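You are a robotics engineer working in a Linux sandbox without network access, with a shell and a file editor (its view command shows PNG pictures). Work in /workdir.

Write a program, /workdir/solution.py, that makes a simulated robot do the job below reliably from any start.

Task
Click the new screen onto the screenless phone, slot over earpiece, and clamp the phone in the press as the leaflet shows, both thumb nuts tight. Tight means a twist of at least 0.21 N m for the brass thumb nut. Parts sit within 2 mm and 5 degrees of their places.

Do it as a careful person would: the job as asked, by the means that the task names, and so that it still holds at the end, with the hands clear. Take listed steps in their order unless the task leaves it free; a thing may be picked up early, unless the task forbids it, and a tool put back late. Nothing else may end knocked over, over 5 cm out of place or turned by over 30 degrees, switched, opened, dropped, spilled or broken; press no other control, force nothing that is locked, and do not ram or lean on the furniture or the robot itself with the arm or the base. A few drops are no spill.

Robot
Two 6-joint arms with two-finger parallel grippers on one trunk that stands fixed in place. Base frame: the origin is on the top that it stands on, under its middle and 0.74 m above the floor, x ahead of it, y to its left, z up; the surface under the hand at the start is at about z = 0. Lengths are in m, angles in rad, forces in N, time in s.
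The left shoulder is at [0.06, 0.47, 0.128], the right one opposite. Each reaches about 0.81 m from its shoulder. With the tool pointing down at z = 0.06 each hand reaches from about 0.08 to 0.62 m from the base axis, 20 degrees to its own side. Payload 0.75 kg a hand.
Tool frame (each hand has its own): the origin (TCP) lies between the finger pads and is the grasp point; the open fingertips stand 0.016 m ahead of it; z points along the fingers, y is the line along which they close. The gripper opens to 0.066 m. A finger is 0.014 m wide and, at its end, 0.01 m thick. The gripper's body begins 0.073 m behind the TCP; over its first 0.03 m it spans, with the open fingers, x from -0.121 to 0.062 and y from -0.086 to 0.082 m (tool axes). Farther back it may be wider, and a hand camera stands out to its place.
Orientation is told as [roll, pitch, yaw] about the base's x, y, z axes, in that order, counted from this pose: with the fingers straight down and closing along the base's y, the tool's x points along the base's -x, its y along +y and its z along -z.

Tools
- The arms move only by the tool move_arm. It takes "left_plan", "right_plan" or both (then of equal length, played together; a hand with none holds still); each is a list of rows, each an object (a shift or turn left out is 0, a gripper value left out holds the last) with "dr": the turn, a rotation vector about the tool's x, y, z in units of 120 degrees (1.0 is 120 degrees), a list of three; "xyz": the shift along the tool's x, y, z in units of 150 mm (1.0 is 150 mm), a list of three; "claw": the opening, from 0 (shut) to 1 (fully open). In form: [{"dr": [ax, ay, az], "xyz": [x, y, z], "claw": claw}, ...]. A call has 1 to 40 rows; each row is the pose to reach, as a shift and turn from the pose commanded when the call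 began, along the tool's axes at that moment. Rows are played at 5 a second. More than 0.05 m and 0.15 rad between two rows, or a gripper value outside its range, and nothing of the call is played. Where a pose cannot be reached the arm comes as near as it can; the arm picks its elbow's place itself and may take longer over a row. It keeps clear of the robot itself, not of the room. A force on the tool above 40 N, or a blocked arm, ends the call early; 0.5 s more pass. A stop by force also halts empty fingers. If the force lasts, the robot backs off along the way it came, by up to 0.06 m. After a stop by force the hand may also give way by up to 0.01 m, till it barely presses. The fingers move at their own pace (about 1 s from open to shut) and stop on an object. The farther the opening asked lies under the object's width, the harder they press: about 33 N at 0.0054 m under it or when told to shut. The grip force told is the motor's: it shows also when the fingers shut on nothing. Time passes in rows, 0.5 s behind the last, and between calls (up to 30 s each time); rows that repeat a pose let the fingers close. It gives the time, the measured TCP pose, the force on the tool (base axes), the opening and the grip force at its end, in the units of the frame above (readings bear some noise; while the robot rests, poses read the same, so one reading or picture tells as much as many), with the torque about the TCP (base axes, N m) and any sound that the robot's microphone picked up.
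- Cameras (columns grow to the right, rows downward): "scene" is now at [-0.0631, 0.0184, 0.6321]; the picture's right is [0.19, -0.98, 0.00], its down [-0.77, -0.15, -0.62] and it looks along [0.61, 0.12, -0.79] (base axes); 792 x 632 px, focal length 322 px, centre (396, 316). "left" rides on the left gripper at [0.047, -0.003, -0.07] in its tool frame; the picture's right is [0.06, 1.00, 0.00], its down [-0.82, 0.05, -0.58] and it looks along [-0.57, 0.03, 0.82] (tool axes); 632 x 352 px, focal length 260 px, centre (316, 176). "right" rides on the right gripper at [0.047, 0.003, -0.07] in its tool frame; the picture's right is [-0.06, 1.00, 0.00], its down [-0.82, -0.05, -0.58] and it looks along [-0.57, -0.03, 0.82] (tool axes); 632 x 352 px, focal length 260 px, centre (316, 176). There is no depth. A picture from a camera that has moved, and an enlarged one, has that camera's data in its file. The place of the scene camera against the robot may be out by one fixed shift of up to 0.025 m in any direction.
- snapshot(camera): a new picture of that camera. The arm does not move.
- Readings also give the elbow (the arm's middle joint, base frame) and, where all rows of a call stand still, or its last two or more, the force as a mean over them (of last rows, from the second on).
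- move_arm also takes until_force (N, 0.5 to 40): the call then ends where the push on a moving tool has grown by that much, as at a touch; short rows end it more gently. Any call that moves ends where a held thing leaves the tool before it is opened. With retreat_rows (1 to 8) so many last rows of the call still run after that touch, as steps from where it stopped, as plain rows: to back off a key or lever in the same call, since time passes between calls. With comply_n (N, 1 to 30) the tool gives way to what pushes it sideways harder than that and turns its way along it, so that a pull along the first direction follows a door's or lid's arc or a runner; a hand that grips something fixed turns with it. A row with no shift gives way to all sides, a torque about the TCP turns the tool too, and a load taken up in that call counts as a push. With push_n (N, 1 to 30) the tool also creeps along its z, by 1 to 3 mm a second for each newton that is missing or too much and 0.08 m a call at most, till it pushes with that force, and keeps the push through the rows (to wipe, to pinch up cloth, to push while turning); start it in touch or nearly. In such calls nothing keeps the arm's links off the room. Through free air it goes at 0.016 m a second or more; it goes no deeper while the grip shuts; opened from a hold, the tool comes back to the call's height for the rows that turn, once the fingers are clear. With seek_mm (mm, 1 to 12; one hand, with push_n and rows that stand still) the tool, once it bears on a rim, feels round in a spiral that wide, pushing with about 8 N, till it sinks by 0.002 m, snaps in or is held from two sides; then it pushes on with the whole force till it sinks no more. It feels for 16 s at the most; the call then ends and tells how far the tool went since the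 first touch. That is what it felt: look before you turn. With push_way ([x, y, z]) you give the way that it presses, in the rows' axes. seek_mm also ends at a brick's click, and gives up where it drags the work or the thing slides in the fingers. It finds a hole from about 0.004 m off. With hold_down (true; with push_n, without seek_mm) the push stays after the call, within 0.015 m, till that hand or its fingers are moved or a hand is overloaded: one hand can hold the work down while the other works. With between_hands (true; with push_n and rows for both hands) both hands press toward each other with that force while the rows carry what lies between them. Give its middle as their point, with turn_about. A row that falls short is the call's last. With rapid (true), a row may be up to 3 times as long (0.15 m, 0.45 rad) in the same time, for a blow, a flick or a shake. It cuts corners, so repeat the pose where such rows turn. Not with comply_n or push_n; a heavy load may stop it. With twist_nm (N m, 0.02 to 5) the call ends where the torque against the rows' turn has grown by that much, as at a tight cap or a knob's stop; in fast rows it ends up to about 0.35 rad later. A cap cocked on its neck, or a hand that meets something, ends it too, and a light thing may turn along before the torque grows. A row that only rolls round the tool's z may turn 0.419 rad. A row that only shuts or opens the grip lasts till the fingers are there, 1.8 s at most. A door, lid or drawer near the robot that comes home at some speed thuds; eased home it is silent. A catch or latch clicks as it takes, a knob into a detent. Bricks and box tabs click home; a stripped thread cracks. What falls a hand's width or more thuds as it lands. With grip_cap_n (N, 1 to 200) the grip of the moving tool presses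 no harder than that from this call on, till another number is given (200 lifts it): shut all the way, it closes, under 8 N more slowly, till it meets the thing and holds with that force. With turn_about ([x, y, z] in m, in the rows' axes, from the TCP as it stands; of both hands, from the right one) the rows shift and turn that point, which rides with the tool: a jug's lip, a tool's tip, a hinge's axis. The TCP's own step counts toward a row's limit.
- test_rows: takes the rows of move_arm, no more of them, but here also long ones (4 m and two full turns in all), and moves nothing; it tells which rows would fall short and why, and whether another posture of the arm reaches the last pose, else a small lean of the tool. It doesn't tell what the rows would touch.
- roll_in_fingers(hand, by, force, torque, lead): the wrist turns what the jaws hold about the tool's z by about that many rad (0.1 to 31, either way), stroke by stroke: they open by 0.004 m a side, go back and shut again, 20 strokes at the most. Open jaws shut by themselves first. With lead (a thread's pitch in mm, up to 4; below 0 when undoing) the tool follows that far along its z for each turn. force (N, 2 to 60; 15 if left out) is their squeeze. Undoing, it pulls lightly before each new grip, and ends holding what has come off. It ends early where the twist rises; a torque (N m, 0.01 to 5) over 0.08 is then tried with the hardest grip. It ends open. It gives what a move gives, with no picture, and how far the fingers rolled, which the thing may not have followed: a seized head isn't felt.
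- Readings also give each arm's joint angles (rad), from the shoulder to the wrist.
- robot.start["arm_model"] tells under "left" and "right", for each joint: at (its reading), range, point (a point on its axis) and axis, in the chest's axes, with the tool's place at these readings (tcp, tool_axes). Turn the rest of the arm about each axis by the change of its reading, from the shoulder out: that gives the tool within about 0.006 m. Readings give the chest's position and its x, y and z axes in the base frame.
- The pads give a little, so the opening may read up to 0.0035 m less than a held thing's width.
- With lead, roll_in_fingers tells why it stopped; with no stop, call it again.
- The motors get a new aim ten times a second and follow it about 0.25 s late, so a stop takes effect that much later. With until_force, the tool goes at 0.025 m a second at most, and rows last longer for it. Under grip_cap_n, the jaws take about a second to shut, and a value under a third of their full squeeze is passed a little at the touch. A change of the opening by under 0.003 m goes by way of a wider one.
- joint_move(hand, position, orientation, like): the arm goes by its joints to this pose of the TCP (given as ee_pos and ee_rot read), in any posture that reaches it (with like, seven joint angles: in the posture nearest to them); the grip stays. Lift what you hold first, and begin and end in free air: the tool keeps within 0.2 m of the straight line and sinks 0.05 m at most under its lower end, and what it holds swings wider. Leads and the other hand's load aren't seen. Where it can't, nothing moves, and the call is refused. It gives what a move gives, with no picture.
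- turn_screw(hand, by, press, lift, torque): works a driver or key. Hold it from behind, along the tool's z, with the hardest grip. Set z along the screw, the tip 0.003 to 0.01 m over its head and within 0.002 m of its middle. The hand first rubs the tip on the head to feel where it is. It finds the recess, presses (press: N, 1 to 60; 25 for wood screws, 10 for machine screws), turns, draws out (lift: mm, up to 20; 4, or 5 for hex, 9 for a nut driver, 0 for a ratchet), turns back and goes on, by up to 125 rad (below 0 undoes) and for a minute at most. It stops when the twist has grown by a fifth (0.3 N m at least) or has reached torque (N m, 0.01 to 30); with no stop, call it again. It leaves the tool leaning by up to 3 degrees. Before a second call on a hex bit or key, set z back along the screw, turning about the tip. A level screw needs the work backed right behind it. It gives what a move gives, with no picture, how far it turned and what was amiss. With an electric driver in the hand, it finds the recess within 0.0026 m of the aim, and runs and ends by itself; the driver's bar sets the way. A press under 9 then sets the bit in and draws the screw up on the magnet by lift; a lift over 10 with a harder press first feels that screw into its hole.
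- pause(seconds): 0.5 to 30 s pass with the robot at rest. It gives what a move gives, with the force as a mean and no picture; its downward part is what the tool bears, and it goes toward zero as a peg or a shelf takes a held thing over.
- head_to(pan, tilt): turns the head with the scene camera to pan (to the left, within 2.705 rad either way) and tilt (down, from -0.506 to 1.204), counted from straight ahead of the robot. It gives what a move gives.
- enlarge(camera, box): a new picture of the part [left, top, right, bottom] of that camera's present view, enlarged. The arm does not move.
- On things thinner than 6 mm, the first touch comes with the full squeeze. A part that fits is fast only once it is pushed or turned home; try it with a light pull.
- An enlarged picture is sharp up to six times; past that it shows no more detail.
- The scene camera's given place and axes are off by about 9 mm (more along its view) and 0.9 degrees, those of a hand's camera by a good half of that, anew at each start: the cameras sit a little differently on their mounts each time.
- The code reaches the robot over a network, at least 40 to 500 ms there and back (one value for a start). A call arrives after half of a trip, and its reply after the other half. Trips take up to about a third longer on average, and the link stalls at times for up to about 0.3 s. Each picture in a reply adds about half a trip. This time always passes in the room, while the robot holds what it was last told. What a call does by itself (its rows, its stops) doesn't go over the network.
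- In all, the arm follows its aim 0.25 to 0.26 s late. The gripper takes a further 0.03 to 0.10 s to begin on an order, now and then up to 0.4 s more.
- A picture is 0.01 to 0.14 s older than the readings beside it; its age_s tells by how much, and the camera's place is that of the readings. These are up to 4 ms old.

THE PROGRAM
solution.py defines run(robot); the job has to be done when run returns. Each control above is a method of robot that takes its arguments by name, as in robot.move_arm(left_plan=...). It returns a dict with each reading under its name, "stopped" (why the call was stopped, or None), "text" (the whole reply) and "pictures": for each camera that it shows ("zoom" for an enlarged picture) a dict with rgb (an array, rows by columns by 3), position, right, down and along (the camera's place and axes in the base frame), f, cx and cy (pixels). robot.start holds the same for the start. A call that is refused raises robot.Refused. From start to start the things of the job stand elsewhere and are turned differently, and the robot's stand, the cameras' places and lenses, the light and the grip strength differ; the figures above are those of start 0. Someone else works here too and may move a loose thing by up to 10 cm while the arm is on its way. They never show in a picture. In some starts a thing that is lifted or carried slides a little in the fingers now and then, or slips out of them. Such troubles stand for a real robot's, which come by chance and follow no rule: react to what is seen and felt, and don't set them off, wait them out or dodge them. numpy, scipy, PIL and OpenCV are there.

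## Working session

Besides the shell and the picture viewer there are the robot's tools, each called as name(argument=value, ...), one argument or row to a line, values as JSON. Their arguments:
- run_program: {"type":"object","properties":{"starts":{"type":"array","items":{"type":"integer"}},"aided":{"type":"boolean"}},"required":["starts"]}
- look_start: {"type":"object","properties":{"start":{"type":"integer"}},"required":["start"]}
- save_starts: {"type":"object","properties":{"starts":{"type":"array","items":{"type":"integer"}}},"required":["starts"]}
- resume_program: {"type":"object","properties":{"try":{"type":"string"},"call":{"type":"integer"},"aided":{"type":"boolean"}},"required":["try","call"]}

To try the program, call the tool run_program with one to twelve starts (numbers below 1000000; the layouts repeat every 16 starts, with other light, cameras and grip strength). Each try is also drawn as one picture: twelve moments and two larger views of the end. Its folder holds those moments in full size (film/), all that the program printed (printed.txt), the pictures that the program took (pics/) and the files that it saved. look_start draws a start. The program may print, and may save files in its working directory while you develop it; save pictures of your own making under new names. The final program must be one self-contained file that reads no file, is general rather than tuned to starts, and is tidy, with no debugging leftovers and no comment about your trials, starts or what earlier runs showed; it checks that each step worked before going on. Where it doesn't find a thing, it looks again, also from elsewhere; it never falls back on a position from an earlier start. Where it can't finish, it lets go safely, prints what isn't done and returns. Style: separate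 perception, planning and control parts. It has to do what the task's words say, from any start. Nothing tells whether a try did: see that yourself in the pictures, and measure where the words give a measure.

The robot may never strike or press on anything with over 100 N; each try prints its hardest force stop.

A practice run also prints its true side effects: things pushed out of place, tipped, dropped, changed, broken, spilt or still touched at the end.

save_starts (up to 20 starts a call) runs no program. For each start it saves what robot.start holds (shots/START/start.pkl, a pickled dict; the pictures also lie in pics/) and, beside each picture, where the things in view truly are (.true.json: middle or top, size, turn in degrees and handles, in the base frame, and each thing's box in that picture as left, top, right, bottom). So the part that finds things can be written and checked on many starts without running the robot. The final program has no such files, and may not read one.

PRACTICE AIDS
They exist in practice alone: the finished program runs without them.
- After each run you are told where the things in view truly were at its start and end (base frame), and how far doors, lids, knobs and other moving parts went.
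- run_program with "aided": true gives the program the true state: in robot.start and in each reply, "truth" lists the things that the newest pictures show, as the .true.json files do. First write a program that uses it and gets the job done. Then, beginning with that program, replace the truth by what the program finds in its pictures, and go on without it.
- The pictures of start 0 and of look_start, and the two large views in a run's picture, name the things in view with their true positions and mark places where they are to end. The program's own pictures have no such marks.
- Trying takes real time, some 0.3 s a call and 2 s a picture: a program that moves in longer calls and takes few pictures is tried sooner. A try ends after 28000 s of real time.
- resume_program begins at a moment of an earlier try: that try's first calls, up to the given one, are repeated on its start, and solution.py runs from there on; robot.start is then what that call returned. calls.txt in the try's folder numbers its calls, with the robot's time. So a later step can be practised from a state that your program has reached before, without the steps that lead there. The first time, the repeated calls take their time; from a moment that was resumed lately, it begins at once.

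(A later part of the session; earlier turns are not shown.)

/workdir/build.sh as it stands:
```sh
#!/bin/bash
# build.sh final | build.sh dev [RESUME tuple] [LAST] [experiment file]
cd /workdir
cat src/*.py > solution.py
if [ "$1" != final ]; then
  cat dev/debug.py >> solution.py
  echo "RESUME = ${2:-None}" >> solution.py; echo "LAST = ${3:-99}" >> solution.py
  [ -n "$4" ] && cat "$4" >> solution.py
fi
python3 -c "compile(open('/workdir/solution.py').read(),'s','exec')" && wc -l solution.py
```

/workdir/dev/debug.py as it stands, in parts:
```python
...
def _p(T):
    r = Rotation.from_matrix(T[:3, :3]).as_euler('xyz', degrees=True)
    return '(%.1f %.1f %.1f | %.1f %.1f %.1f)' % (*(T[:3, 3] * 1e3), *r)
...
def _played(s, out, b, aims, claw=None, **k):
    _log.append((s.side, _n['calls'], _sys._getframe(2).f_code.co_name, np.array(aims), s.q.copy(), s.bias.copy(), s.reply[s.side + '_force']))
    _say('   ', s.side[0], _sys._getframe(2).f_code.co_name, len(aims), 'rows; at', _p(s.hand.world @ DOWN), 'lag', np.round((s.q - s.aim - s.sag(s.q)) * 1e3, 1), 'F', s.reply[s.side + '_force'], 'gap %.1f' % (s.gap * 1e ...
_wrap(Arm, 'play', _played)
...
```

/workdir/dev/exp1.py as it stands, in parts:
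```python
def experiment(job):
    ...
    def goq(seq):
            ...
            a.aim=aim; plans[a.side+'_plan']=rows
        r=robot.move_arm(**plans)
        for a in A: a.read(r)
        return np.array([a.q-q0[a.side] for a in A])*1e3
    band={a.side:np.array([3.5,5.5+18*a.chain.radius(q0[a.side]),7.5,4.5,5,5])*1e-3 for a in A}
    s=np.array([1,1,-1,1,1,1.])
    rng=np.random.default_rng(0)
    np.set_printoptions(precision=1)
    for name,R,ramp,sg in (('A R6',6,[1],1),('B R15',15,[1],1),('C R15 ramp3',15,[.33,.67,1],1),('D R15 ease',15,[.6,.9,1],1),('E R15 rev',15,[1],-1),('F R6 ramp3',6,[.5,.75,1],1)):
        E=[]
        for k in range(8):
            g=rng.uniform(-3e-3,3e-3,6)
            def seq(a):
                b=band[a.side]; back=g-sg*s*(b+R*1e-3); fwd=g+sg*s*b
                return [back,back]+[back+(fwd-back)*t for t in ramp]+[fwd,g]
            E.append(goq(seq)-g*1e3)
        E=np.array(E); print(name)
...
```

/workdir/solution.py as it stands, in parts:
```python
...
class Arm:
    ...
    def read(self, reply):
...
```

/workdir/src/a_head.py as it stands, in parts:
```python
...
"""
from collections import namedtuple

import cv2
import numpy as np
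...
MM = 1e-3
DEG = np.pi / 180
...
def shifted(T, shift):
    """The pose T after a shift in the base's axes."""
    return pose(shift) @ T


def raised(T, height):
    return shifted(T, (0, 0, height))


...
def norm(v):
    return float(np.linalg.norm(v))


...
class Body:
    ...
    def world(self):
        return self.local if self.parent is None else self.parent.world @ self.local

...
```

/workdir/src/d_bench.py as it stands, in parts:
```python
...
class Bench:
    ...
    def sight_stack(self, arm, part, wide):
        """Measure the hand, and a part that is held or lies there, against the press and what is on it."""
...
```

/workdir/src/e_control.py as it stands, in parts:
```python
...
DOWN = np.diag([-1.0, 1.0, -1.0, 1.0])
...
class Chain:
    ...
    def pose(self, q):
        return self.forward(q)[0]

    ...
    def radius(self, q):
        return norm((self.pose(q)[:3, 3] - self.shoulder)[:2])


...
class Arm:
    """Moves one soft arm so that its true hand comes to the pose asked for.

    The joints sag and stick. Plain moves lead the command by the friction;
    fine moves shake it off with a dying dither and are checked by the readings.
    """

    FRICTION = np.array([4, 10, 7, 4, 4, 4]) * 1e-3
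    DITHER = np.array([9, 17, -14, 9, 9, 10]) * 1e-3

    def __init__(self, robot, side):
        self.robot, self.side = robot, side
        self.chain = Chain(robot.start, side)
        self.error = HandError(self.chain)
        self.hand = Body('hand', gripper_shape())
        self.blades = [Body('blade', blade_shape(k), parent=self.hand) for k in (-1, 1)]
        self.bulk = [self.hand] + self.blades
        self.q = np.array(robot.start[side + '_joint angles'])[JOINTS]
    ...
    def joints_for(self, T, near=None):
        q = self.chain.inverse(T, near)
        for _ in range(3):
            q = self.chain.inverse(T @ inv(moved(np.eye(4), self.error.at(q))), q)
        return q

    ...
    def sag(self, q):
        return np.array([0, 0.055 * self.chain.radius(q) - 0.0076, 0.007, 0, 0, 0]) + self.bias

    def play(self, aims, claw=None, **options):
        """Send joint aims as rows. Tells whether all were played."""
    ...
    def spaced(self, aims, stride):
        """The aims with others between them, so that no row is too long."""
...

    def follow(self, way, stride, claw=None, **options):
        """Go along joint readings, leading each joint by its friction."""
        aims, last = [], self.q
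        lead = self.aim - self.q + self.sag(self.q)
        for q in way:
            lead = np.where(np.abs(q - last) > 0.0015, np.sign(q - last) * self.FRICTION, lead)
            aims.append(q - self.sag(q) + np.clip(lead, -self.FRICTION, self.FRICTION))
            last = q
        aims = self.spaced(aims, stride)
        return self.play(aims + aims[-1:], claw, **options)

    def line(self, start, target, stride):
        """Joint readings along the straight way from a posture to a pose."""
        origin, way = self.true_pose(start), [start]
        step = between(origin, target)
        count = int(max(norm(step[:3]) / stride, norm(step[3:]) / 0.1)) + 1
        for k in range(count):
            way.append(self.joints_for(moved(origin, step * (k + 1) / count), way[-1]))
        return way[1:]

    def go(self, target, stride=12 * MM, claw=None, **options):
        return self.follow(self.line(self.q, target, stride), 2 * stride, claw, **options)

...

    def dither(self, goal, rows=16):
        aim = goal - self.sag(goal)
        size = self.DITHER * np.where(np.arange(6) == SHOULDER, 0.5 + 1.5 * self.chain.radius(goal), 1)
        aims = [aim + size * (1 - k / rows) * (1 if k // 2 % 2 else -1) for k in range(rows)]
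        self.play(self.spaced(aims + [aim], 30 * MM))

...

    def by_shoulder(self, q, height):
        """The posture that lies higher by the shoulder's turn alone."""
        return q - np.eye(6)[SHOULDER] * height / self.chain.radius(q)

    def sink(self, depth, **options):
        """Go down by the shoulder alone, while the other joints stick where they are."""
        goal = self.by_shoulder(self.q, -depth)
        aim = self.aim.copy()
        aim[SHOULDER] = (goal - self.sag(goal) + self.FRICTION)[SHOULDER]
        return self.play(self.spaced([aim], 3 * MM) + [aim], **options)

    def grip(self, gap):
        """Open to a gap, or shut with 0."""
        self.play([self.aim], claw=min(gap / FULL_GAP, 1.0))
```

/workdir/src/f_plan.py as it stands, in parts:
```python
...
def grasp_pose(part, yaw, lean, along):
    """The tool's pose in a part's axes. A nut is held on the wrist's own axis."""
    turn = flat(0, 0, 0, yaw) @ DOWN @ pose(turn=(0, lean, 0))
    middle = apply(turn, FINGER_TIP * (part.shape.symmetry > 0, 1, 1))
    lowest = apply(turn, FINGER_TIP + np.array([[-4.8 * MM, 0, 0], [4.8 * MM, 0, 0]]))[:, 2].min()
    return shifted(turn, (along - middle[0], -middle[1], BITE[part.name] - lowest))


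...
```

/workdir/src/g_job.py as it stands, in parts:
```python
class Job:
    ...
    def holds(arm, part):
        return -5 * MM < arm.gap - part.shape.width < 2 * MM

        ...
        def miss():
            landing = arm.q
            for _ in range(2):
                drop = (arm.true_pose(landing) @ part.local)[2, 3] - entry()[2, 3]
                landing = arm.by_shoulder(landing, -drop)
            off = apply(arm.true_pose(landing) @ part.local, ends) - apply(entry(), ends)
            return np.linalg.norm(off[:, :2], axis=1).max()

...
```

run_program(
  starts=[0,5],
)

```text
start 0: the program ran to its end; ended at 142 s after 87 calls; force stops 0; side effects: none; picture: runs/011_start0/film.png
truly, at the start (base frame, m): green phone mould middle [0.169, 0.252, 0.014], turned -137.0 degrees; screenless pink phone middle [0.165, -0.232, 0.018], turned -93.0 degrees; black press pad middle [0.329, 0.379, 0.018], turned -95.0 degrees; red pressure plate middle [0.411, 0.371, 0.019], turned -95.0 degrees; new white screen middle [0.251, -0.236, 0.015], turned -93.0 degrees; brass thumb nut middle [0.141, 0.04, 0.008], turned 117.0 degrees; brass thumb nut middle [0.447, -0.216, 0.008], turned 65.0 degrees; grey press mat middle [0.327, 0.379, 0.007], turned -95.0 degrees; grey screen mat middle [0.242, -0.258, 0.007], turned -93.0 degrees; screen press leaflet middle [0.639, 0.113, 0.133], turned -84.0 degrees
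truly, at the end (base frame, m): green phone mould middle [0.169, 0.252, 0.014], turned -137.0 degrees; screenless pink phone middle [0.165, -0.232, 0.018], turned -93.0 degrees; black press pad middle [0.329, 0.379, 0.018], turned -95.0 degrees; red pressure plate middle [0.411, 0.371, 0.019], turned -95.0 degrees; new white screen middle [0.251, -0.236, 0.015], turned -93.0 degrees; brass thumb nut middle [0.141, 0.04, 0.008], turned 117.0 degrees; brass thumb nut middle [0.447, -0.216, 0.008], turned 65.0 degrees; grey press mat middle [0.327, 0.379, 0.007], turned -95.0 degrees; grey screen mat middle [0.242, -0.258, 0.007], turned -93.0 degrees; screen press leaflet middle [0.639, 0.113, 0.133], turned -84.0 degrees
[  0    1s] left mount (-1.50 0.50 -2.59 | 0.20 -0.28 0.02)
[  0    1s] right mount (3.93 -0.46 7.65 | -0.39 -0.20 -0.76)
A R6
   left [-0.4  1.9  2.4  0.5 -0.3  2.5] sd [1.8 2.3 1.8 1.5 2.4 2.4]
   right [ 1.1 -5.   2.2 -0.2  3.2 -0.1] sd [0.9 1.6 2.9 1.6 2.5 1.6]
B R15
   left [0.5 0.5 2.5 1.3 0.8 0.8] sd [1.1 1.5 1.4 1.9 1.1 2. ]
   right [ 1.9 -5.6  1.9 -0.8  3.  -0.1] sd [1.3 3.3 4.  2.  3.5 2.8]
C R15 ramp3
   left [1.1 0.8 2.3 0.9 1.4 0.6] sd [1.3 1.8 1.7 1.5 2.8 2.3]
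   right [ 0.6 -2.  -0.5 -0.4  4.9  0.6] sd [1.1 2.1 3.1 1.6 2.6 2.1]
D R15 ease
   left [1.5 0.5 2.7 0.9 1.4 2.7] sd [1.5 2.4 1.6 0.8 1.9 1.6]
   right [ 1.8 -3.1  0.1 -0.8  4.7  1.2] sd [0.6 1.4 3.  1.9 3.2 2.1]
E R15 rev
   left [ 0.7  3.1 -0.2 -1.2 -1.9 -0.6] sd [2.3 1.8 2.8 1.3 2.5 2.9]
   right [-1.6 -0.8  1.6 -2.4  2.1 -2. ] sd [1.3 3.1 3.5 1.8 3.6 2. ]
F R6 ramp3
   left [1.3 1.7 1.9 1.8 1.8 2.1] sd [1.4 1.9 1.4 0.9 1.4 2.7]
   right [-0.1 -3.7  1.1  0.8  5.9 -1.4] sd [0.7 2.1 3.3 1.8 2.7 1.9]
single joint steps
joint 0
[[  6.   -3.    2.   -8.    4.    4.   -2. ]
 [  4.9  -3.5   0.5  -7.3   2.8   4.1  -1.2]
 [  5.9  -6.3   1.9 -13.3   2.4   1.5  -2.8]
 [  3.1   2.2   0.5   2.4   2.7   1.    1.2]
 [  2.5   1.3   4.4   3.4   3.5   5.7   3.1]]
joint 2
[[  6.   -3.    2.   -8.    4.    4.   -2. ]
 [  2.1  -2.1   5.5 -10.    0.7   3.5  -0.8]
 [ 10.8  -4.1   3.1  -6.7   7.5   4.8  -6.5]
 [  1.2   2.4   0.5   0.9   3.2   1.9   2. ]
 [  1.5   2.8   4.7   3.2   3.7   3.4   3.3]]
joint 3
[[  6.   -3.    2.   -8.    4.    4.   -2. ]
 [  4.9   0.6   1.8 -11.1   3.5   2.2   0. ]
 [  4.3  -7.5  -0.2  -7.7   1.8   9.2  -6.3]
 [  2.8   1.    1.1   1.2   2.7   1.3   0.4]
 [  3.    1.4   0.5   1.    1.9   3.    1.3]]
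joint 4
[[ 6.  -3.   2.  -8.   4.   4.  -2. ]
 [ 9.2 -6.5 -0.  -6.6 -0.  -0.4 -4.2]
 [ 9.1 -4.9  2.7 -4.7  4.6  4.4 -0.9]
 [ 0.5  2.4  0.5  0.5  0.5  0.2  4.7]
 [ 2.1  2.5  1.7  2.   2.5  0.6  1.9]]
joint 5
[[  6.   -3.    2.   -8.    4.    4.   -2. ]
 [  6.9  -4.4   3.9  -4.6   4.7   5.9  -3.8]
 [  3.5  -1.9  -2.1 -13.    1.9   4.5  -6.4]
 [  1.3   1.2   0.1   2.4   1.9   0.1   2.2]
 [  0.9   3.1   1.8   1.5   0.5   2.5   1. ]]

start 5: the program ran to its end; ended at 145 s after 87 calls; force stops 0; side effects: none; picture: runs/011_start5/film.png
truly, at the start (base frame, m): green phone mould middle [0.105, 0.168, 0.006], turned -68.0 degrees; screenless pink phone middle [0.29, -0.305, 0.018], turned -83.0 degrees; black press pad middle [0.291, 0.292, 0.018], turned -112.0 degrees; red pressure plate middle [0.367, 0.262, 0.019], turned -112.0 degrees; new white screen middle [0.375, -0.294, 0.015], turned -83.0 degrees; brass thumb nut middle [0.178, -0.062, 0.008], turned 52.0 degrees; brass thumb nut middle [0.466, 0.022, 0.008], turned 164.0 degrees; grey press mat middle [0.289, 0.293, 0.007], turned -112.0 degrees; grey screen mat middle [0.37, -0.317, 0.007], turned -83.0 degrees; screen press leaflet middle [0.647, -0.027, 0.133], turned -95.0 degrees
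truly, at the end (base frame, m): green phone mould middle [0.105, 0.168, 0.006], turned -68.0 degrees; screenless pink phone middle [0.29, -0.305, 0.018], turned -83.0 degrees; black press pad middle [0.291, 0.292, 0.018], turned -112.0 degrees; red pressure plate middle [0.367, 0.262, 0.019], turned -112.0 degrees; new white screen middle [0.375, -0.294, 0.015], turned -83.0 degrees; brass thumb nut middle [0.178, -0.062, 0.008], turned 52.0 degrees; brass thumb nut middle [0.466, 0.022, 0.008], turned 164.0 degrees; grey press mat middle [0.289, 0.293, 0.007], turned -112.0 degrees; grey screen mat middle [0.37, -0.317, 0.007], turned -83.0 degrees; screen press leaflet middle [0.647, -0.027, 0.133], turned -95.0 degrees
[  0    1s] left mount (-3.10 0.43 9.63 | -0.10 0.07 0.16)
[  0    1s] right mount (3.07 4.16 2.05 | -0.40 -0.40 0.22)
A R6
   left [2.3 2.9 1.5 0.  0.7 2.5] sd [1.6 2.5 1.4 1.5 1.3 1.9]
   right [ 1.2 -2.6  0.6 -0.2  2.8  0.9] sd [1.  1.9 2.4 1.9 2.2 2. ]
B R15
   left [ 2.5  2.6  1.1 -0.2  2.   1.3] sd [2.  1.3 2.7 1.4 2.6 2.9]
   right [ 1.5 -2.9  1.5 -1.5  3.1  0.9] sd [1.1 2.4 5.3 1.7 5.6 2.6]
C R15 ramp3
   left [ 2.9  2.7  1.3 -0.1  0.5  4.1] sd [2.  1.8 1.8 2.2 1.2 3.2]
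   right [ 1.  -4.5  2.8 -1.3  2.   0.9] sd [0.7 1.2 2.1 1.  3.  1.5]
D R15 ease
   left [2.4 2.8 2.  2.  1.5 2.5] sd [1.5 2.4 2.9 3.  2.6 2.6]
   right [ 1.8 -3.4  1.5 -0.4  1.8  1.5] sd [0.7 0.5 1.3 1.  1.7 1.6]
E R15 rev
   left [ 2.  -1.8  3.6 -2.9 -1.3  1. ] sd [2.  1.1 1.2 1.6 2.1 1.1]
   right [-3.9 -1.3  0.4 -2.7  2.1 -1.4] sd [1.7 3.1 3.6 2.7 3.  2.4]
F R6 ramp3
   left [ 2.3  2.1  2.1 -1.1  1.2  2.7] sd [1.9 1.3 1.6 0.8 2.  3.6]
   right [ 0.3 -3.2  1.  -0.6  4.3 -0.5] sd [0.9 1.2 2.3 1.3 2.3 1.6]
single joint steps
joint 0
[[  6.   -3.    2.   -8.    4.    4.   -2. ]
 [  7.2  -5.4   1.1  -6.9   4.2   3.4  -1.7]
 [  7.2  -2.1   2.2 -13.3   0.9   3.3  -3.4]
 [  3.5   5.4   1.7   1.4   0.9   3.9   0.3]
 [  5.5   3.    2.    4.7   2.7   4.6   2.6]]
joint 2
[[  6.   -3.    2.   -8.    4.    4.   -2. ]
 [  4.4  -4.1   4.9  -7.2   3.    3.   -2.6]
 [  2.8  -1.1   1.6 -11.2   8.6  12.2   0.7]
 [  1.7   0.9   1.1   3.3   1.6   5.2   2.4]
 [  8.3   2.6   0.8   1.9   3.9   2.3   1.7]]
joint 3
[[  6.   -3.    2.   -8.    4.    4.   -2. ]
 [  7.1  -1.8   1.2  -9.4   6.6   6.9  -8.6]
 [  5.   -3.6   1.1 -13.8  -0.1   0.   -3.2]
 [  2.6   1.2   1.6   2.6   1.5   2.3   5.6]
 [  6.    0.8   3.    4.    0.8   0.    1.9]]
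joint 4
[[  6.   -3.    2.   -8.    4.    4.   -2. ]
 [  7.9   0.   -0.4 -11.   -0.4   2.6  -0.8]
 [ 10.5  -4.9   9.2  -6.3  11.6  11.   -0.6]
 [  3.    0.3   1.    2.    1.    1.9   1.7]
 [  1.1   2.3   1.4   1.5   0.9   3.7   2. ]]
joint 5
[[ 6.  -3.   2.  -8.   4.   4.  -2. ]
 [ 3.4 -4.6  1.  -7.9  2.3  0.  -0.3]
 [ 4.3 -5.1  2.3 -7.4  6.   3.8 -5.2]
 [ 2.3  1.4  0.   1.4  1.8  0.   1.5]
 [ 0.7  1.5  1.6  0.8  2.4  1.4  4.7]]
```

```bash
cd /workdir; cat runs/011_start*/printed.txt
```

```text
[  0    1s] left mount (-1.50 0.50 -2.59 | 0.20 -0.28 0.02)
[  0    1s] right mount (3.93 -0.46 7.65 | -0.39 -0.20 -0.76)
A R6
   left [-0.4  1.9  2.4  0.5 -0.3  2.5] sd [1.8 2.3 1.8 1.5 2.4 2.4]
   right [ 1.1 -5.   2.2 -0.2  3.2 -0.1] sd [0.9 1.6 2.9 1.6 2.5 1.6]
B R15
   left [0.5 0.5 2.5 1.3 0.8 0.8] sd [1.1 1.5 1.4 1.9 1.1 2. ]
   right [ 1.9 -5.6  1.9 -0.8  3.  -0.1] sd [1.3 3.3 4.  2.  3.5 2.8]
C R15 ramp3
   left [1.1 0.8 2.3 0.9 1.4 0.6] sd [1.3 1.8 1.7 1.5 2.8 2.3]
   right [ 0.6 -2.  -0.5 -0.4  4.9  0.6] sd [1.1 2.1 3.1 1.6 2.6 2.1]
D R15 ease
   left [1.5 0.5 2.7 0.9 1.4 2.7] sd [1.5 2.4 1.6 0.8 1.9 1.6]
   right [ 1.8 -3.1  0.1 -0.8  4.7  1.2] sd [0.6 1.4 3.  1.9 3.2 2.1]
E R15 rev
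   left [ 0.7  3.1 -0.2 -1.2 -1.9 -0.6] sd [2.3 1.8 2.8 1.3 2.5 2.9]
   right [-1.6 -0.8  1.6 -2.4  2.1 -2. ] sd [1.3 3.1 3.5 1.8 3.6 2. ]
F R6 ramp3
   left [1.3 1.7 1.9 1.8 1.8 2.1] sd [1.4 1.9 1.4 0.9 1.4 2.7]
   right [-0.1 -3.7  1.1  0.8  5.9 -1.4] sd [0.7 2.1 3.3 1.8 2.7 1.9]
single joint steps
joint 0
[[  6.   -3.    2.   -8.    4.    4.   -2. ]
 [  4.9  -3.5   0.5  -7.3   2.8   4.1  -1.2]
 [  5.9  -6.3   1.9 -13.3   2.4   1.5  -2.8]
 [  3.1   2.2   0.5   2.4   2.7   1.    1.2]
 [  2.5   1.3   4.4   3.4   3.5   5.7   3.1]]
joint 2
[[  6.   -3.    2.   -8.    4.    4.   -2. ]
 [  2.1  -2.1   5.5 -10.    0.7   3.5  -0.8]
 [ 10.8  -4.1   3.1  -6.7   7.5   4.8  -6.5]
 [  1.2   2.4   0.5   0.9   3.2   1.9   2. ]
 [  1.5   2.8   4.7   3.2   3.7   3.4   3.3]]
joint 3
[[  6.   -3.    2.   -8.    4.    4.   -2. ]
 [  4.9   0.6   1.8 -11.1   3.5   2.2   0. ]
 [  4.3  -7.5  -0.2  -7.7   1.8   9.2  -6.3]
 [  2.8   1.    1.1   1.2   2.7   1.3   0.4]
 [  3.    1.4   0.5   1.    1.9   3.    1.3]]
joint 4
[[ 6.  -3.   2.  -8.   4.   4.  -2. ]
 [ 9.2 -6.5 -0.  -6.6 -0.  -0.4 -4.2]
 [ 9.1 -4.9  2.7 -4.7  4.6  4.4 -0.9]
 [ 0.5  2.4  0.5  0.5  0.5  0.2  4.7]
 [ 2.1  2.5  1.7  2.   2.5  0.6  1.9]]
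joint 5
[[  6.   -3.    2.   -8.    4.    4.   -2. ]
 [  6.9  -4.4   3.9  -4.6   4.7   5.9  -3.8]
 [  3.5  -1.9  -2.1 -13.    1.9   4.5  -6.4]
 [  1.3   1.2   0.1   2.4   1.9   0.1   2.2]
 [  0.9   3.1   1.8   1.5   0.5   2.5   1. ]]
[  0    1s] left mount (-3.10 0.43 9.63 | -0.10 0.07 0.16)
[  0    1s] right mount (3.07 4.16 2.05 | -0.40 -0.40 0.22)
A R6
   left [2.3 2.9 1.5 0.  0.7 2.5] sd [1.6 2.5 1.4 1.5 1.3 1.9]
   right [ 1.2 -2.6  0.6 -0.2  2.8  0.9] sd [1.  1.9 2.4 1.9 2.2 2. ]
B R15
   left [ 2.5  2.6  1.1 -0.2  2.   1.3] sd [2.  1.3 2.7 1.4 2.6 2.9]
   right [ 1.5 -2.9  1.5 -1.5  3.1  0.9] sd [1.1 2.4 5.3 1.7 5.6 2.6]
C R15 ramp3
   left [ 2.9  2.7  1.3 -0.1  0.5  4.1] sd [2.  1.8 1.8 2.2 1.2 3.2]
   right [ 1.  -4.5  2.8 -1.3  2.   0.9] sd [0.7 1.2 2.1 1.  3.  1.5]
D R15 ease
   left [2.4 2.8 2.  2.  1.5 2.5] sd [1.5 2.4 2.9 3.  2.6 2.6]
   right [ 1.8 -3.4  1.5 -0.4  1.8  1.5] sd [0.7 0.5 1.3 1.  1.7 1.6]
E R15 rev
   left [ 2.  -1.8  3.6 -2.9 -1.3  1. ] sd [2.  1.1 1.2 1.6 2.1 1.1]
   right [-3.9 -1.3  0.4 -2.7  2.1 -1.4] sd [1.7 3.1 3.6 2.7 3.  2.4]
F R6 ramp3
   left [ 2.3  2.1  2.1 -1.1  1.2  2.7] sd [1.9 1.3 1.6 0.8 2.  3.6]
   right [ 0.3 -3.2  1.  -0.6  4.3 -0.5] sd [0.9 1.2 2.3 1.3 2.3 1.6]
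single joint steps
joint 0
[[  6.   -3.    2.   -8.    4.    4.   -2. ]
 [  7.2  -5.4   1.1  -6.9   4.2   3.4  -1.7]
 [  7.2  -2.1   2.2 -13.3   0.9   3.3  -3.4]
 [  3.5   5.4   1.7   1.4   0.9   3.9   0.3]
 [  5.5   3.    2.    4.7   2.7   4.6   2.6]]
joint 2
[[  6.   -3.    2.   -8.    4.    4.   -2. ]
 [  4.4  -4.1   4.9  -7.2   3.    3.   -2.6]
 [  2.8  -1.1   1.6 -11.2   8.6  12.2   0.7]
 [  1.7   0.9   1.1   3.3   1.6   5.2   2.4]
 [  8.3   2.6   0.8   1.9   3.9   2.3   1.7]]
joint 3
[[  6.   -3.    2.   -8.    4.    4.   -2. ]
 [  7.1  -1.8   1.2  -9.4   6.6   6.9  -8.6]
 [  5.   -3.6   1.1 -13.8  -0.1   0.   -3.2]
 [  2.6   1.2   1.6   2.6   1.5   2.3   5.6]
 [  6.    0.8   3.    4.    0.8   0.    1.9]]
joint 4
[[  6.   -3.    2.   -8.    4.    4.   -2. ]
 [  7.9   0.   -0.4 -11.   -0.4   2.6  -0.8]
 [ 10.5  -4.9   9.2  -6.3  11.6  11.   -0.6]
 [  3.    0.3   1.    2.    1.    1.9   1.7]
 [  1.1   2.3   1.4   1.5   0.9   3.7   2. ]]
joint 5
[[ 6.  -3.   2.  -8.   4.   4.  -2. ]
 [ 3.4 -4.6  1.  -7.9  2.3  0.  -0.3]
 [ 4.3 -5.1  2.3 -7.4  6.   3.8 -5.2]
 [ 2.3  1.4  0.   1.4  1.8  0.   1.5]
 [ 0.7  1.5  1.6  0.8  2.4  1.4  4.7]]
```

```bash
cd /workdir; python3 - <<'EOF'
s=open('dev/exp1.py').read()
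s=s[:s.index("    for name,R,ramp,sg in")]
s+='''    def show(name,E):
        E=np.array(E); print(name); print(E.reshape(len(E),-1))
    z=np.zeros(6)
    def pat(g):
        def seq(a):
            b=band[a.side]; back=g-s*(b+15e-3); fwd=g+s*b
            return [back,back]+[back+(fwd-back)*t for t in (.6,.9,1)]+[fwd]
        return seq
    show('same approach',[goq(pat(z)) for k in range(6)])
    show('hold at edge',[goq(lambda a:[s*band[a.side]]*3) for k in range(4)])
    show('centre',[goq(lambda a:[z]*3) for k in range(4)])
    show('tiny',[goq(lambda a:[z+(k%2)*2e-4]*1) for k in range(6)])
    show('creep',[goq(lambda a:[s*k*1.5e-3]) for k in range(20)])
'''
open('dev/exp2.py','w').write(s)
EOF
./build.sh dev None 99 dev/exp2.py; sed -i 's/^_wrap(Arm, .play., _played)//' solution.py
```

```text
1584 solution.py
```

run_program(
  starts=[0],
)

```text
start 0: the program ran to its end; ended at 54 s after 44 calls; force stops 0; side effects: none; picture: runs/012_start0/film.png
truly, at the start (base frame, m): green phone mould middle [0.169, 0.252, 0.014], turned -137.0 degrees; screenless pink phone middle [0.165, -0.232, 0.018], turned -93.0 degrees; black press pad middle [0.329, 0.379, 0.018], turned -95.0 degrees; red pressure plate middle [0.411, 0.371, 0.019], turned -95.0 degrees; new white screen middle [0.251, -0.236, 0.015], turned -93.0 degrees; brass thumb nut middle [0.141, 0.04, 0.008], turned 117.0 degrees; brass thumb nut middle [0.447, -0.216, 0.008], turned 65.0 degrees; grey press mat middle [0.327, 0.379, 0.007], turned -95.0 degrees; grey screen mat middle [0.242, -0.258, 0.007], turned -93.0 degrees; screen press leaflet middle [0.639, 0.113, 0.133], turned -84.0 degrees
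truly, at the end (base frame, m): green phone mould middle [0.169, 0.252, 0.014], turned -137.0 degrees; screenless pink phone middle [0.165, -0.232, 0.018], turned -93.0 degrees; black press pad middle [0.329, 0.379, 0.018], turned -95.0 degrees; red pressure plate middle [0.411, 0.371, 0.019], turned -95.0 degrees; new white screen middle [0.251, -0.236, 0.015], turned -93.0 degrees; brass thumb nut middle [0.141, 0.04, 0.008], turned 117.0 degrees; brass thumb nut middle [0.447, -0.216, 0.008], turned 65.0 degrees; grey press mat middle [0.327, 0.379, 0.007], turned -95.0 degrees; grey screen mat middle [0.242, -0.258, 0.007], turned -93.0 degrees; screen press leaflet middle [0.639, 0.113, 0.133], turned -84.0 degrees
.4  2.7  2.1  2.7]
 [-0.2  1.4  4.7  0.8 -1.6  3.5  2.3 -7.9  9.6 -0.9 -2.3  3.3]]
hold at edge
[[-0.   2.1  3.5  0.8 -1.2  3.7  2.4 -7.6  9.1 -1.  -2.1  3.4]
 [ 0.9  1.3  3.7 -0.5 -2.2  6.   2.5 -7.3  8.6 -1.1 -1.9  3.6]
 [ 0.1  1.   3.6  1.3 -3.   4.6  2.6 -6.5  7.3 -1.1 -1.4  3.7]
 [-0.2  0.6  3.4  1.3 -2.3  4.4  2.7 -5.3  5.7 -1.2 -1.   4. ]]
centre
[[ 0.5  1.2  2.3  0.1  0.1  5.4  2.  -5.2  1.3 -2.   5.4  2.5]
 [ 0.5  1.1  2.1  0.1  0.4  5.4  1.4 -6.1  3.2 -0.5  2.8  1.1]
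 [ 0.5  1.4  1.4  0.1  0.8  5.5  1.4 -6.2  3.  -0.5  3.1  1.2]
 [ 0.3  1.6  0.9  0.1  1.2  5.3  1.3 -5.8  2.  -0.5  3.7  1.2]]
tiny
[[ 0.3  1.6  0.9  0.1  1.2  5.3  1.3 -5.8  2.  -0.5  3.7  1.2]
 [ 0.5  1.2  0.9  0.1  1.5  5.5  1.3 -5.8  1.8 -0.6  4.   1.3]
 [ 0.3  1.   1.1  0.1  1.5  5.2  1.2 -5.6  1.5 -0.5  4.1  1.1]
 [ 1.1  1.4  0.3  0.1  1.9  6.   1.2 -5.6  1.5 -0.5  4.1  1.1]
 [ 1.2  1.8 -0.1  0.1  1.9  6.1  1.2 -5.7  1.2 -0.6  4.4  1.2]
 [ 1.2  1.7 -0.4  0.1  2.3  6.1  1.2 -5.7  1.2 -0.6  4.4  1.2]]
creep
[[  1.2   1.7  -0.4   0.1   2.3   6.1   1.   -5.5   1.   -0.5   4.6   1. ]
 [  1.2   1.6  -0.6   0.1   2.6   6.1   1.1  -5.3   0.2  -0.6   5.    1.2]
 [  1.3   1.9  -1.3   0.1   3.    6.2   0.6  -6.9   2.3   0.9   3.   -0. ]
 [  2.1   2.2  -2.3   0.1   3.7   7.    4.1  -6.7   1.9   0.3   2.8   1.7]
 [  2.2   2.6  -2.8   0.1   3.8   7.1   4.8  -5.4  -2.1  -1.4   9.5   5.4]
 [  7.6   1.6  -2.8   0.2   4.8  12.6   7.3  -6.9   0.8   0.1   6.5   6.9]
 [  6.8   5.3  -7.    4.1  13.8  11.3   8.4  -5.9  -1.1  -1.3   6.7   8.7]
 [ 10.8   5.5  -8.7   4.2  15.2  13.3   9.7  -4.7  -4.9   5.   12.8   9.3]
 [  9.8   5.1  -8.6   5.9  14.4  11.6  10.4  -4.3  -4.4   4.9  11.9   9.9]
 [ 16.4   5.4  -8.6   5.3  13.2  18.4  14.5  -3.3  -6.4   6.   13.6  11.5]
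 [ 17.    4.8  -8.6  14.   12.9  16.8  15.4  -3.   -7.    7.   14.3  13.8]
 [ 17.    4.7  -8.8  13.9  13.3  16.8  16.5   0.1 -11.1  12.   20.5  15.6]
 [ 17.5   6.5 -10.   15.2  14.3  14.8  16.9   4.6 -16.8  12.   21.8  15.3]
 [ 17.8  13.6 -14.7  18.8  18.   14.7  19.3   4.2 -15.1  11.4  20.   17.5]
 [ 18.5  15.3 -15.4  20.1  18.6  14.   21.    5.  -16.8  12.7  21.6  18.7]
 [ 18.5  15.6 -16.1  20.1  19.   14.   21.2   6.2 -17.1  18.2  23.6  25.6]
 [ 19.   17.6 -19.1  24.7  25.6  19.9  24.    6.8 -18.2  17.6  23.6  27.7]
 [ 23.8  19.8 -20.4  23.2  25.7  27.2  24.8   7.4 -19.1  18.   24.2  26.5]
 [ 23.9  20.1 -21.1  23.2  26.1  27.3  24.5   8.4 -18.4  25.3  27.6  25.4]
 [ 28.9  20.4 -21.8  23.3  26.4  32.3  26.6   9.  -19.1  24.7  27.2  27.6]]
```

```bash
cd /workdir; tail -3 runs/010_start0/calls.txt; python3 - <<'EOF'
s=open('/workdir/src/e_control.py').read()
s=s.replace('''    The joints sag and stick. Plain moves lead the command by the friction;
    fine moves shake it off with a dying dither and are checked by the readings.
    """

    FRICTION = np.array([4, 10, 7, 4, 4, 4]) * 1e-3
    DITHER = np.array([9, 17, -14, 9, 9, 10]) * 1e-3
''','''    The joints sag, stick and then jump. Each aim therefore leads its joint by
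    the friction, and fine moves are repeated until the readings are right.
    """

    JUMP = 0.002
''')
s=s.replace('''        return np.array([0, 0.055 * self.chain.radius(q) - 0.0076, 0.007, 0, 0, 0]) + self.bias
''','''        T = self.chain.pose(q)
        outward = (T[:3, 3] - self.chain.shoulder)[:2]
        lean = T[:2, 2] @ outward / norm(outward)
        return np.array([0, 42 * norm(outward) - 2.5, 8.5, 0, 8 * lean, 0]) * 1e-3 + self.bias

    def friction(self, q):
        return np.array([2.3, 3.5 + 23 * self.chain.radius(q), 7.5, 3.5, 4, 4]) * 1e-3
''')
old=s[s.index("    def follow(self"):s.index("    def line(self")]
new='''    def follow(self, way, stride, claw=None, rest=True, **options):
        """Go along joint readings. At the end the aim lets the joints rest, unless they are to push on."""
        aims, anchor, sense = [], self.q, np.zeros(6)
        for q in way:
            moves = np.abs(q - anchor) > 0.0012
            sense, anchor = np.where(moves, np.sign(q - anchor), sense), np.where(moves, q, anchor)
            aims.append(q - self.sag(q) + sense * self.friction(q))
        last = way[-1] - self.sag(way[-1]) if rest else aims[-1]
        return self.play(self.spaced(aims, stride) + [aims[-1], last], claw, **options)

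'''
s=s.replace(old,new)
old=s[s.index("    def dither(self"):s.index("    def by_shoulder")]
new='''    def nudge(self, miss):
        """Lessen miss(q), a vector in m, with the joints that promise most for their jumps."""
        now = miss(self.q)
        J = np.array([miss(self.q + 1e-3 * unit) - now for unit in np.eye(6)]).T / 1e-3
        options = []
        for chosen in list(product((False, True), repeat=6))[1:]:
            step, part = np.zeros(6), J[:, chosen]
            step[list(chosen)] = -np.linalg.solve(part.T @ part + 4e-4 * np.eye(sum(chosen)), part.T @ now)
            if np.all(np.abs(step[list(chosen)]) > 0.0013):
                options.append((norm(now + J @ step) ** 2 + norm(part * self.JUMP) ** 2, step))
        if options:
            step = min(options, key=lambda option: option[0])[1]
            goal = self.q + step
            self.follow([goal], 30 * MM)
            self.bias += 0.2 * (step != 0) * np.clip(self.q - goal, -0.005, 0.005)

    def settle(self, miss, good, tries):
        """Nudge until good(miss) holds."""
        for _ in range(tries):
            if good(miss(self.q)):
                return True
            self.nudge(miss)
        return good(miss(self.q))

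'''
s=s.replace(old,new)
old=s[s.index("    def sink(self"):s.index("    def grip")]
new='''    def sink(self, depth, **options):
        """Go down by the shoulder alone, while the other joints stick where they are."""
        return self.follow([self.by_shoulder(self.q, -depth * k) for k in (0.3, 0.65, 1)], 30 * MM, **options)

'''
s=s.replace(old,new)
open('/workdir/src/e_control.py','w').write(s)
s=open('/workdir/src/a_head.py').read()
s=s.replace("from collections import namedtuple\n","from collections import namedtuple\nfrom itertools import product\n")
open('/workdir/src/a_head.py','w').write(s)
s=open('/workdir/dev/debug.py').read()
s=s.replace("_sys._getframe(2).f_code.co_name, len(aims)","'/'.join(_sys._getframe(i).f_code.co_name for i in (2, 3)), len(aims)")
open('/workdir/dev/debug.py','w').write(s)
EOF
cat > dev/exp3.py <<'EOF'
def experiment(job):
    b=job.bench; arm=job.arms[1]; robot=job.robot
    arm.grip(0)
    G=shifted(grasp_pose(b.screen,np.pi,-20*DEG,0),(0,0,1.3*MM+2*MM))
    print(_p(b.screen.world@G@DOWN))
    arm.go(raised(b.screen.world@G,6*MM))
    b.sight_stack(arm,b.screen,wide=False)
    base=arm.joints_for(b.screen.world@G,arm.q)
    for d in (0,4,8,12,16,20,25,30,36):
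        arm.follow([arm.joints_for(raised(b.screen.world@G,-d*MM),base)],30*MM,rest=False)
    arm.go(raised(b.screen.world@G,25*MM)); arm.grip(0.066)
    b.sight_stack(arm,b.screen,wide=False)
EOF
./build.sh dev "('010_start0',4,121)" 99 dev/exp3.py
```

```text
119 221.8 s move_arm
120 221.9 s snapshot
121 222.0 s enlarge
1573 solution.py
```

resume_program(
  try="010_start0",
  call=121,
)

```text
start 0: the program ran to its end; ended at 240 s after 17 calls; force stops 1, the hardest at 47 N; side effects: none; picture: runs/013_start0/film.png
truly, at the start (base frame, m): green phone mould middle [0.169, 0.252, 0.014], turned -137.0 degrees; screenless pink phone middle [0.165, -0.232, 0.018], turned -93.0 degrees; black press pad middle [0.329, 0.379, 0.018], turned -95.0 degrees; red pressure plate middle [0.411, 0.371, 0.019], turned -95.0 degrees; new white screen middle [0.251, -0.236, 0.015], turned -93.0 degrees; brass thumb nut middle [0.141, 0.04, 0.008], turned 117.0 degrees; brass thumb nut middle [0.447, -0.216, 0.008], turned 65.0 degrees; grey press mat middle [0.327, 0.379, 0.007], turned -95.0 degrees; grey screen mat middle [0.242, -0.258, 0.007], turned -93.0 degrees; screen press leaflet middle [0.639, 0.113, 0.133], turned -84.0 degrees
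truly, at the end (base frame, m): green phone mould middle [0.32, 0.061, 0.02], turned -90.0 degrees; screenless pink phone middle [0.321, 0.061, 0.026], turned -90.0 degrees; black press pad middle [0.329, 0.379, 0.018], turned -95.0 degrees; red pressure plate middle [0.411, 0.371, 0.019], turned -95.0 degrees; new white screen middle [0.321, 0.061, 0.029], turned -90.0 degrees; brass thumb nut middle [0.141, 0.04, 0.008], turned 117.0 degrees; brass thumb nut middle [0.447, -0.216, 0.008], turned 65.0 degrees; grey press mat middle [0.327, 0.379, 0.007], turned -95.0 degrees; screen press leaflet middle [0.639, 0.113, 0.133], turned -84.0 degrees; grey screen mat middle [0.242, -0.258, 0.007], turned -93.0 degrees
2s]     r g/follow 3 rows; at (319.1 56.4 47.2 | -0.6 -21.0 89.9) lag [  0.8 -20.4   0.2  -2.1 -10.1   8.7] F [0.0, -0.4, 3.5] gap 0.0
[128  275s]     r g/follow 3 rows; at (319.1 56.5 46.8 | -0.5 -21.1 89.9) lag [  0.4 -25.3 -10.6   2.4  -3.5   9.9] F [0.1, -1.6, 12.6] gap 0.0
[129  277s]     r g/follow 3 rows; at (319.1 56.6 46.8 | -0.5 -21.2 89.9) lag [  0.3 -30.4 -15.1   1.7   9.   11.8] F [-3.0, -7.0, 13.4] gap 0.0
[130  278s]     r g/follow 3 rows; at (319.2 56.9 46.7 | -0.6 -21.6 90.0) lag [ -0.3 -38.5 -12.    4.4   7.5   8.6] F [-3.9, -7.9, 18.4] gap 0.0
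[131  280s]     r g/follow 3 rows; at (319.4 57.2 46.6 | -0.8 -21.8 90.2) lag [ -0.7 -44.6 -13.6   8.6  11.1   6.2] F [-5.6, -11.7, 20.8] gap 0.0
[132  282s]     r g/follow 3 rows; at (319.7 57.7 46.5 | -0.8 -22.2 90.1) lag [ -1.5 -52.9 -14.   11.4  13.4   7. ] F [-6.7, -13.4, 25.3] gap 0.0
[133  284s]     r g/follow 3 rows; at (320.2 58.8 46.4 | -1.0 -22.6 90.1) lag [ -3.8 -59.6 -17.3  11.2  15.5   8.8] F [-7.5, -15.6, 31.4] gap 0.0
[134  286s]     move_arm stopped: stopped in row 3 (right hand): the force on the tool passed its limit at 47 N (the readings are from after the stop); the commanded pose is now the measured one ['stops so far: 1, the hardest at 47 N', 'stopped in row 3 (right hand): the force on the tool passed its limit at 47 N (the readings are from after the stop); the commanded pose is now the measured one']
[134  286s]     r g/follow 3 rows; at (320.8 59.8 47.1 | -1.2 -23.0 90.1) lag [-0.  0.  0.  0.  0. -0.] F [-0.5, -2.6, 3.7] gap 0.8
[135  288s]     move_arm stopped: None ['stops so far: 1, the hardest at 47 N']
[135  288s]     r g/follow 5 rows; at (319.0 53.8 71.1 | -0.3 -20.1 90.1) lag [-0.6  4.   0.8 -2.  -0.8  0.5] F [2.0, 2.3, 0.0] gap 0.0
[136  289s]     move_arm stopped: None ['stops so far: 1, the hardest at 47 N']
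[136  289s]     r g/grip 1 rows; at (319.1 53.9 70.6 | -0.3 -20.2 90.1) lag [-1.   3.8  3.4 -0.4 -4.8 -1.1] F [2.1, 4.0, 0.9] gap 65.3
[138  293s] stack screen True {'wide': False} hand moved (0.43 0.14 -0.05 | 0.08 0.19 0.00) err (8.00 -1.74 -0.27 | -0.58 1.58 -3.58)
[138  293s]        c.press:0.88/97 c.mould:0.93/43 c.phone:0.97/32 c.screen:0.98/104 f.press:0.93/229 f.mould:0.95/141 f.phone:0.45/38 f.screen:0.97/86
[138  293s]        part moved (-1.48 0.91 -1.10 | -0.16 -0.07 -0.03) in press (1.2 -0.7 27.5 | 0.2 0.2 180.0) in hand (-10.7 -0.3 -41.6 | -0.2 -19.7 -180.0)
[138  293s]        scene-only shift (base) [-1.17 -0.4   1.62] rot [ 0.86 -0.09 -0.32]
```

```bash
cd /workdir; cut -c1-250 runs/013_start*/printed.txt
```

```text
[122  262s]     r g/grip 1 rows; at (320.4 56.2 83.3 | -0.2 -20.4 89.8) lag [ 0.3 13.8  3.8 -2.8 -8.3  3.3] F [-0.1, 0.5, -1.6] gap 0.0
(319.5 54.7 48.6 | -0.1 -20.4 90.2)
[123  264s]     r g/follow 6 rows; at (319.0 55.9 54.2 | 0.2 -20.6 89.8) lag [ 0.3  1.7 -0.7  5.7 -3.7  2.1] F [0.2, -0.9, -0.2] gap 0.0
[125  268s] stack screen True {'wide': False} hand moved (-0.39 -0.23 -0.37 | -0.02 -0.02 -0.02) err (7.48 -1.79 -0.27 | -0.69 1.38 -3.59)
[125  268s]        c.press:1.00/15 c.phone:0.73/15 c.screen:0.98/35 f.press:0.92/224 f.mould:0.96/133 f.phone:0.66/32 f.screen:0.99/71
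[125  268s]        part moved (0.41 -0.88 0.07 | 0.24 -0.02 -0.08) in press (-0.3 0.2 28.6 | 0.3 0.3 -180.0) in hand (-9.2 0.5 -24.2 | 0.4 -20.3 -179.9)
[125  268s]        scene-only shift (base) [ 1.66  0.37 -2.56] rot [ 0.6  -0.19 -0.04]
[126  270s]     move_arm stopped: None ['heard: snap']
[126  270s]     r g/follow 3 rows; at (318.5 54.7 47.3 | -0.4 -20.5 90.0) lag [-1.7  0.3 -2.5  3.3 -5.   2.3] F [2.2, 4.0, 2.3] gap 0.0
[127  272s]     r g/follow 3 rows; at (319.1 56.4 47.2 | -0.6 -21.0 89.9) lag [  0.8 -20.4   0.2  -2.1 -10.1   8.7] F [0.0, -0.4, 3.5] gap 0.0
[128  275s]     r g/follow 3 rows; at (319.1 56.5 46.8 | -0.5 -21.1 89.9) lag [  0.4 -25.3 -10.6   2.4  -3.5   9.9] F [0.1, -1.6, 12.6] gap 0.0
[129  277s]     r g/follow 3 rows; at (319.1 56.6 46.8 | -0.5 -21.2 89.9) lag [  0.3 -30.4 -15.1   1.7   9.   11.8] F [-3.0, -7.0, 13.4] gap 0.0
[130  278s]     r g/follow 3 rows; at (319.2 56.9 46.7 | -0.6 -21.6 90.0) lag [ -0.3 -38.5 -12.    4.4   7.5   8.6] F [-3.9, -7.9, 18.4] gap 0.0
[131  280s]     r g/follow 3 rows; at (319.4 57.2 46.6 | -0.8 -21.8 90.2) lag [ -0.7 -44.6 -13.6   8.6  11.1   6.2] F [-5.6, -11.7, 20.8] gap 0.0
[132  282s]     r g/follow 3 rows; at (319.7 57.7 46.5 | -0.8 -22.2 90.1) lag [ -1.5 -52.9 -14.   11.4  13.4   7. ] F [-6.7, -13.4, 25.3] gap 0.0
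[133  284s]     r g/follow 3 rows; at (320.2 58.8 46.4 | -1.0 -22.6 90.1) lag [ -3.8 -59.6 -17.3  11.2  15.5   8.8] F [-7.5, -15.6, 31.4] gap 0.0
[134  286s]     move_arm stopped: stopped in row 3 (right hand): the force on the tool passed its limit at 47 N (the readings are from after the stop); the commanded pose is now the measured one ['stops so far: 1, the hardest at 47 N', 'stopped in ro
[134  286s]     r g/follow 3 rows; at (320.8 59.8 47.1 | -1.2 -23.0 90.1) lag [-0.  0.  0.  0.  0. -0.] F [-0.5, -2.6, 3.7] gap 0.8
[135  288s]     move_arm stopped: None ['stops so far: 1, the hardest at 47 N']
[135  288s]     r g/follow 5 rows; at (319.0 53.8 71.1 | -0.3 -20.1 90.1) lag [-0.6  4.   0.8 -2.  -0.8  0.5] F [2.0, 2.3, 0.0] gap 0.0
[136  289s]     move_arm stopped: None ['stops so far: 1, the hardest at 47 N']
[136  289s]     r g/grip 1 rows; at (319.1 53.9 70.6 | -0.3 -20.2 90.1) lag [-1.   3.8  3.4 -0.4 -4.8 -1.1] F [2.1, 4.0, 0.9] gap 65.3
[138  293s] stack screen True {'wide': False} hand moved (0.43 0.14 -0.05 | 0.08 0.19 0.00) err (8.00 -1.74 -0.27 | -0.58 1.58 -3.58)
[138  293s]        c.press:0.88/97 c.mould:0.93/43 c.phone:0.97/32 c.screen:0.98/104 f.press:0.93/229 f.mould:0.95/141 f.phone:0.45/38 f.screen:0.97/86
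[138  293s]        part moved (-1.48 0.91 -1.10 | -0.16 -0.07 -0.03) in press (1.2 -0.7 27.5 | 0.2 0.2 180.0) in hand (-10.7 -0.3 -41.6 | -0.2 -19.7 -180.0)
[138  293s]        scene-only shift (base) [-1.17 -0.4   1.62] rot [ 0.86 -0.09 -0.32]
```

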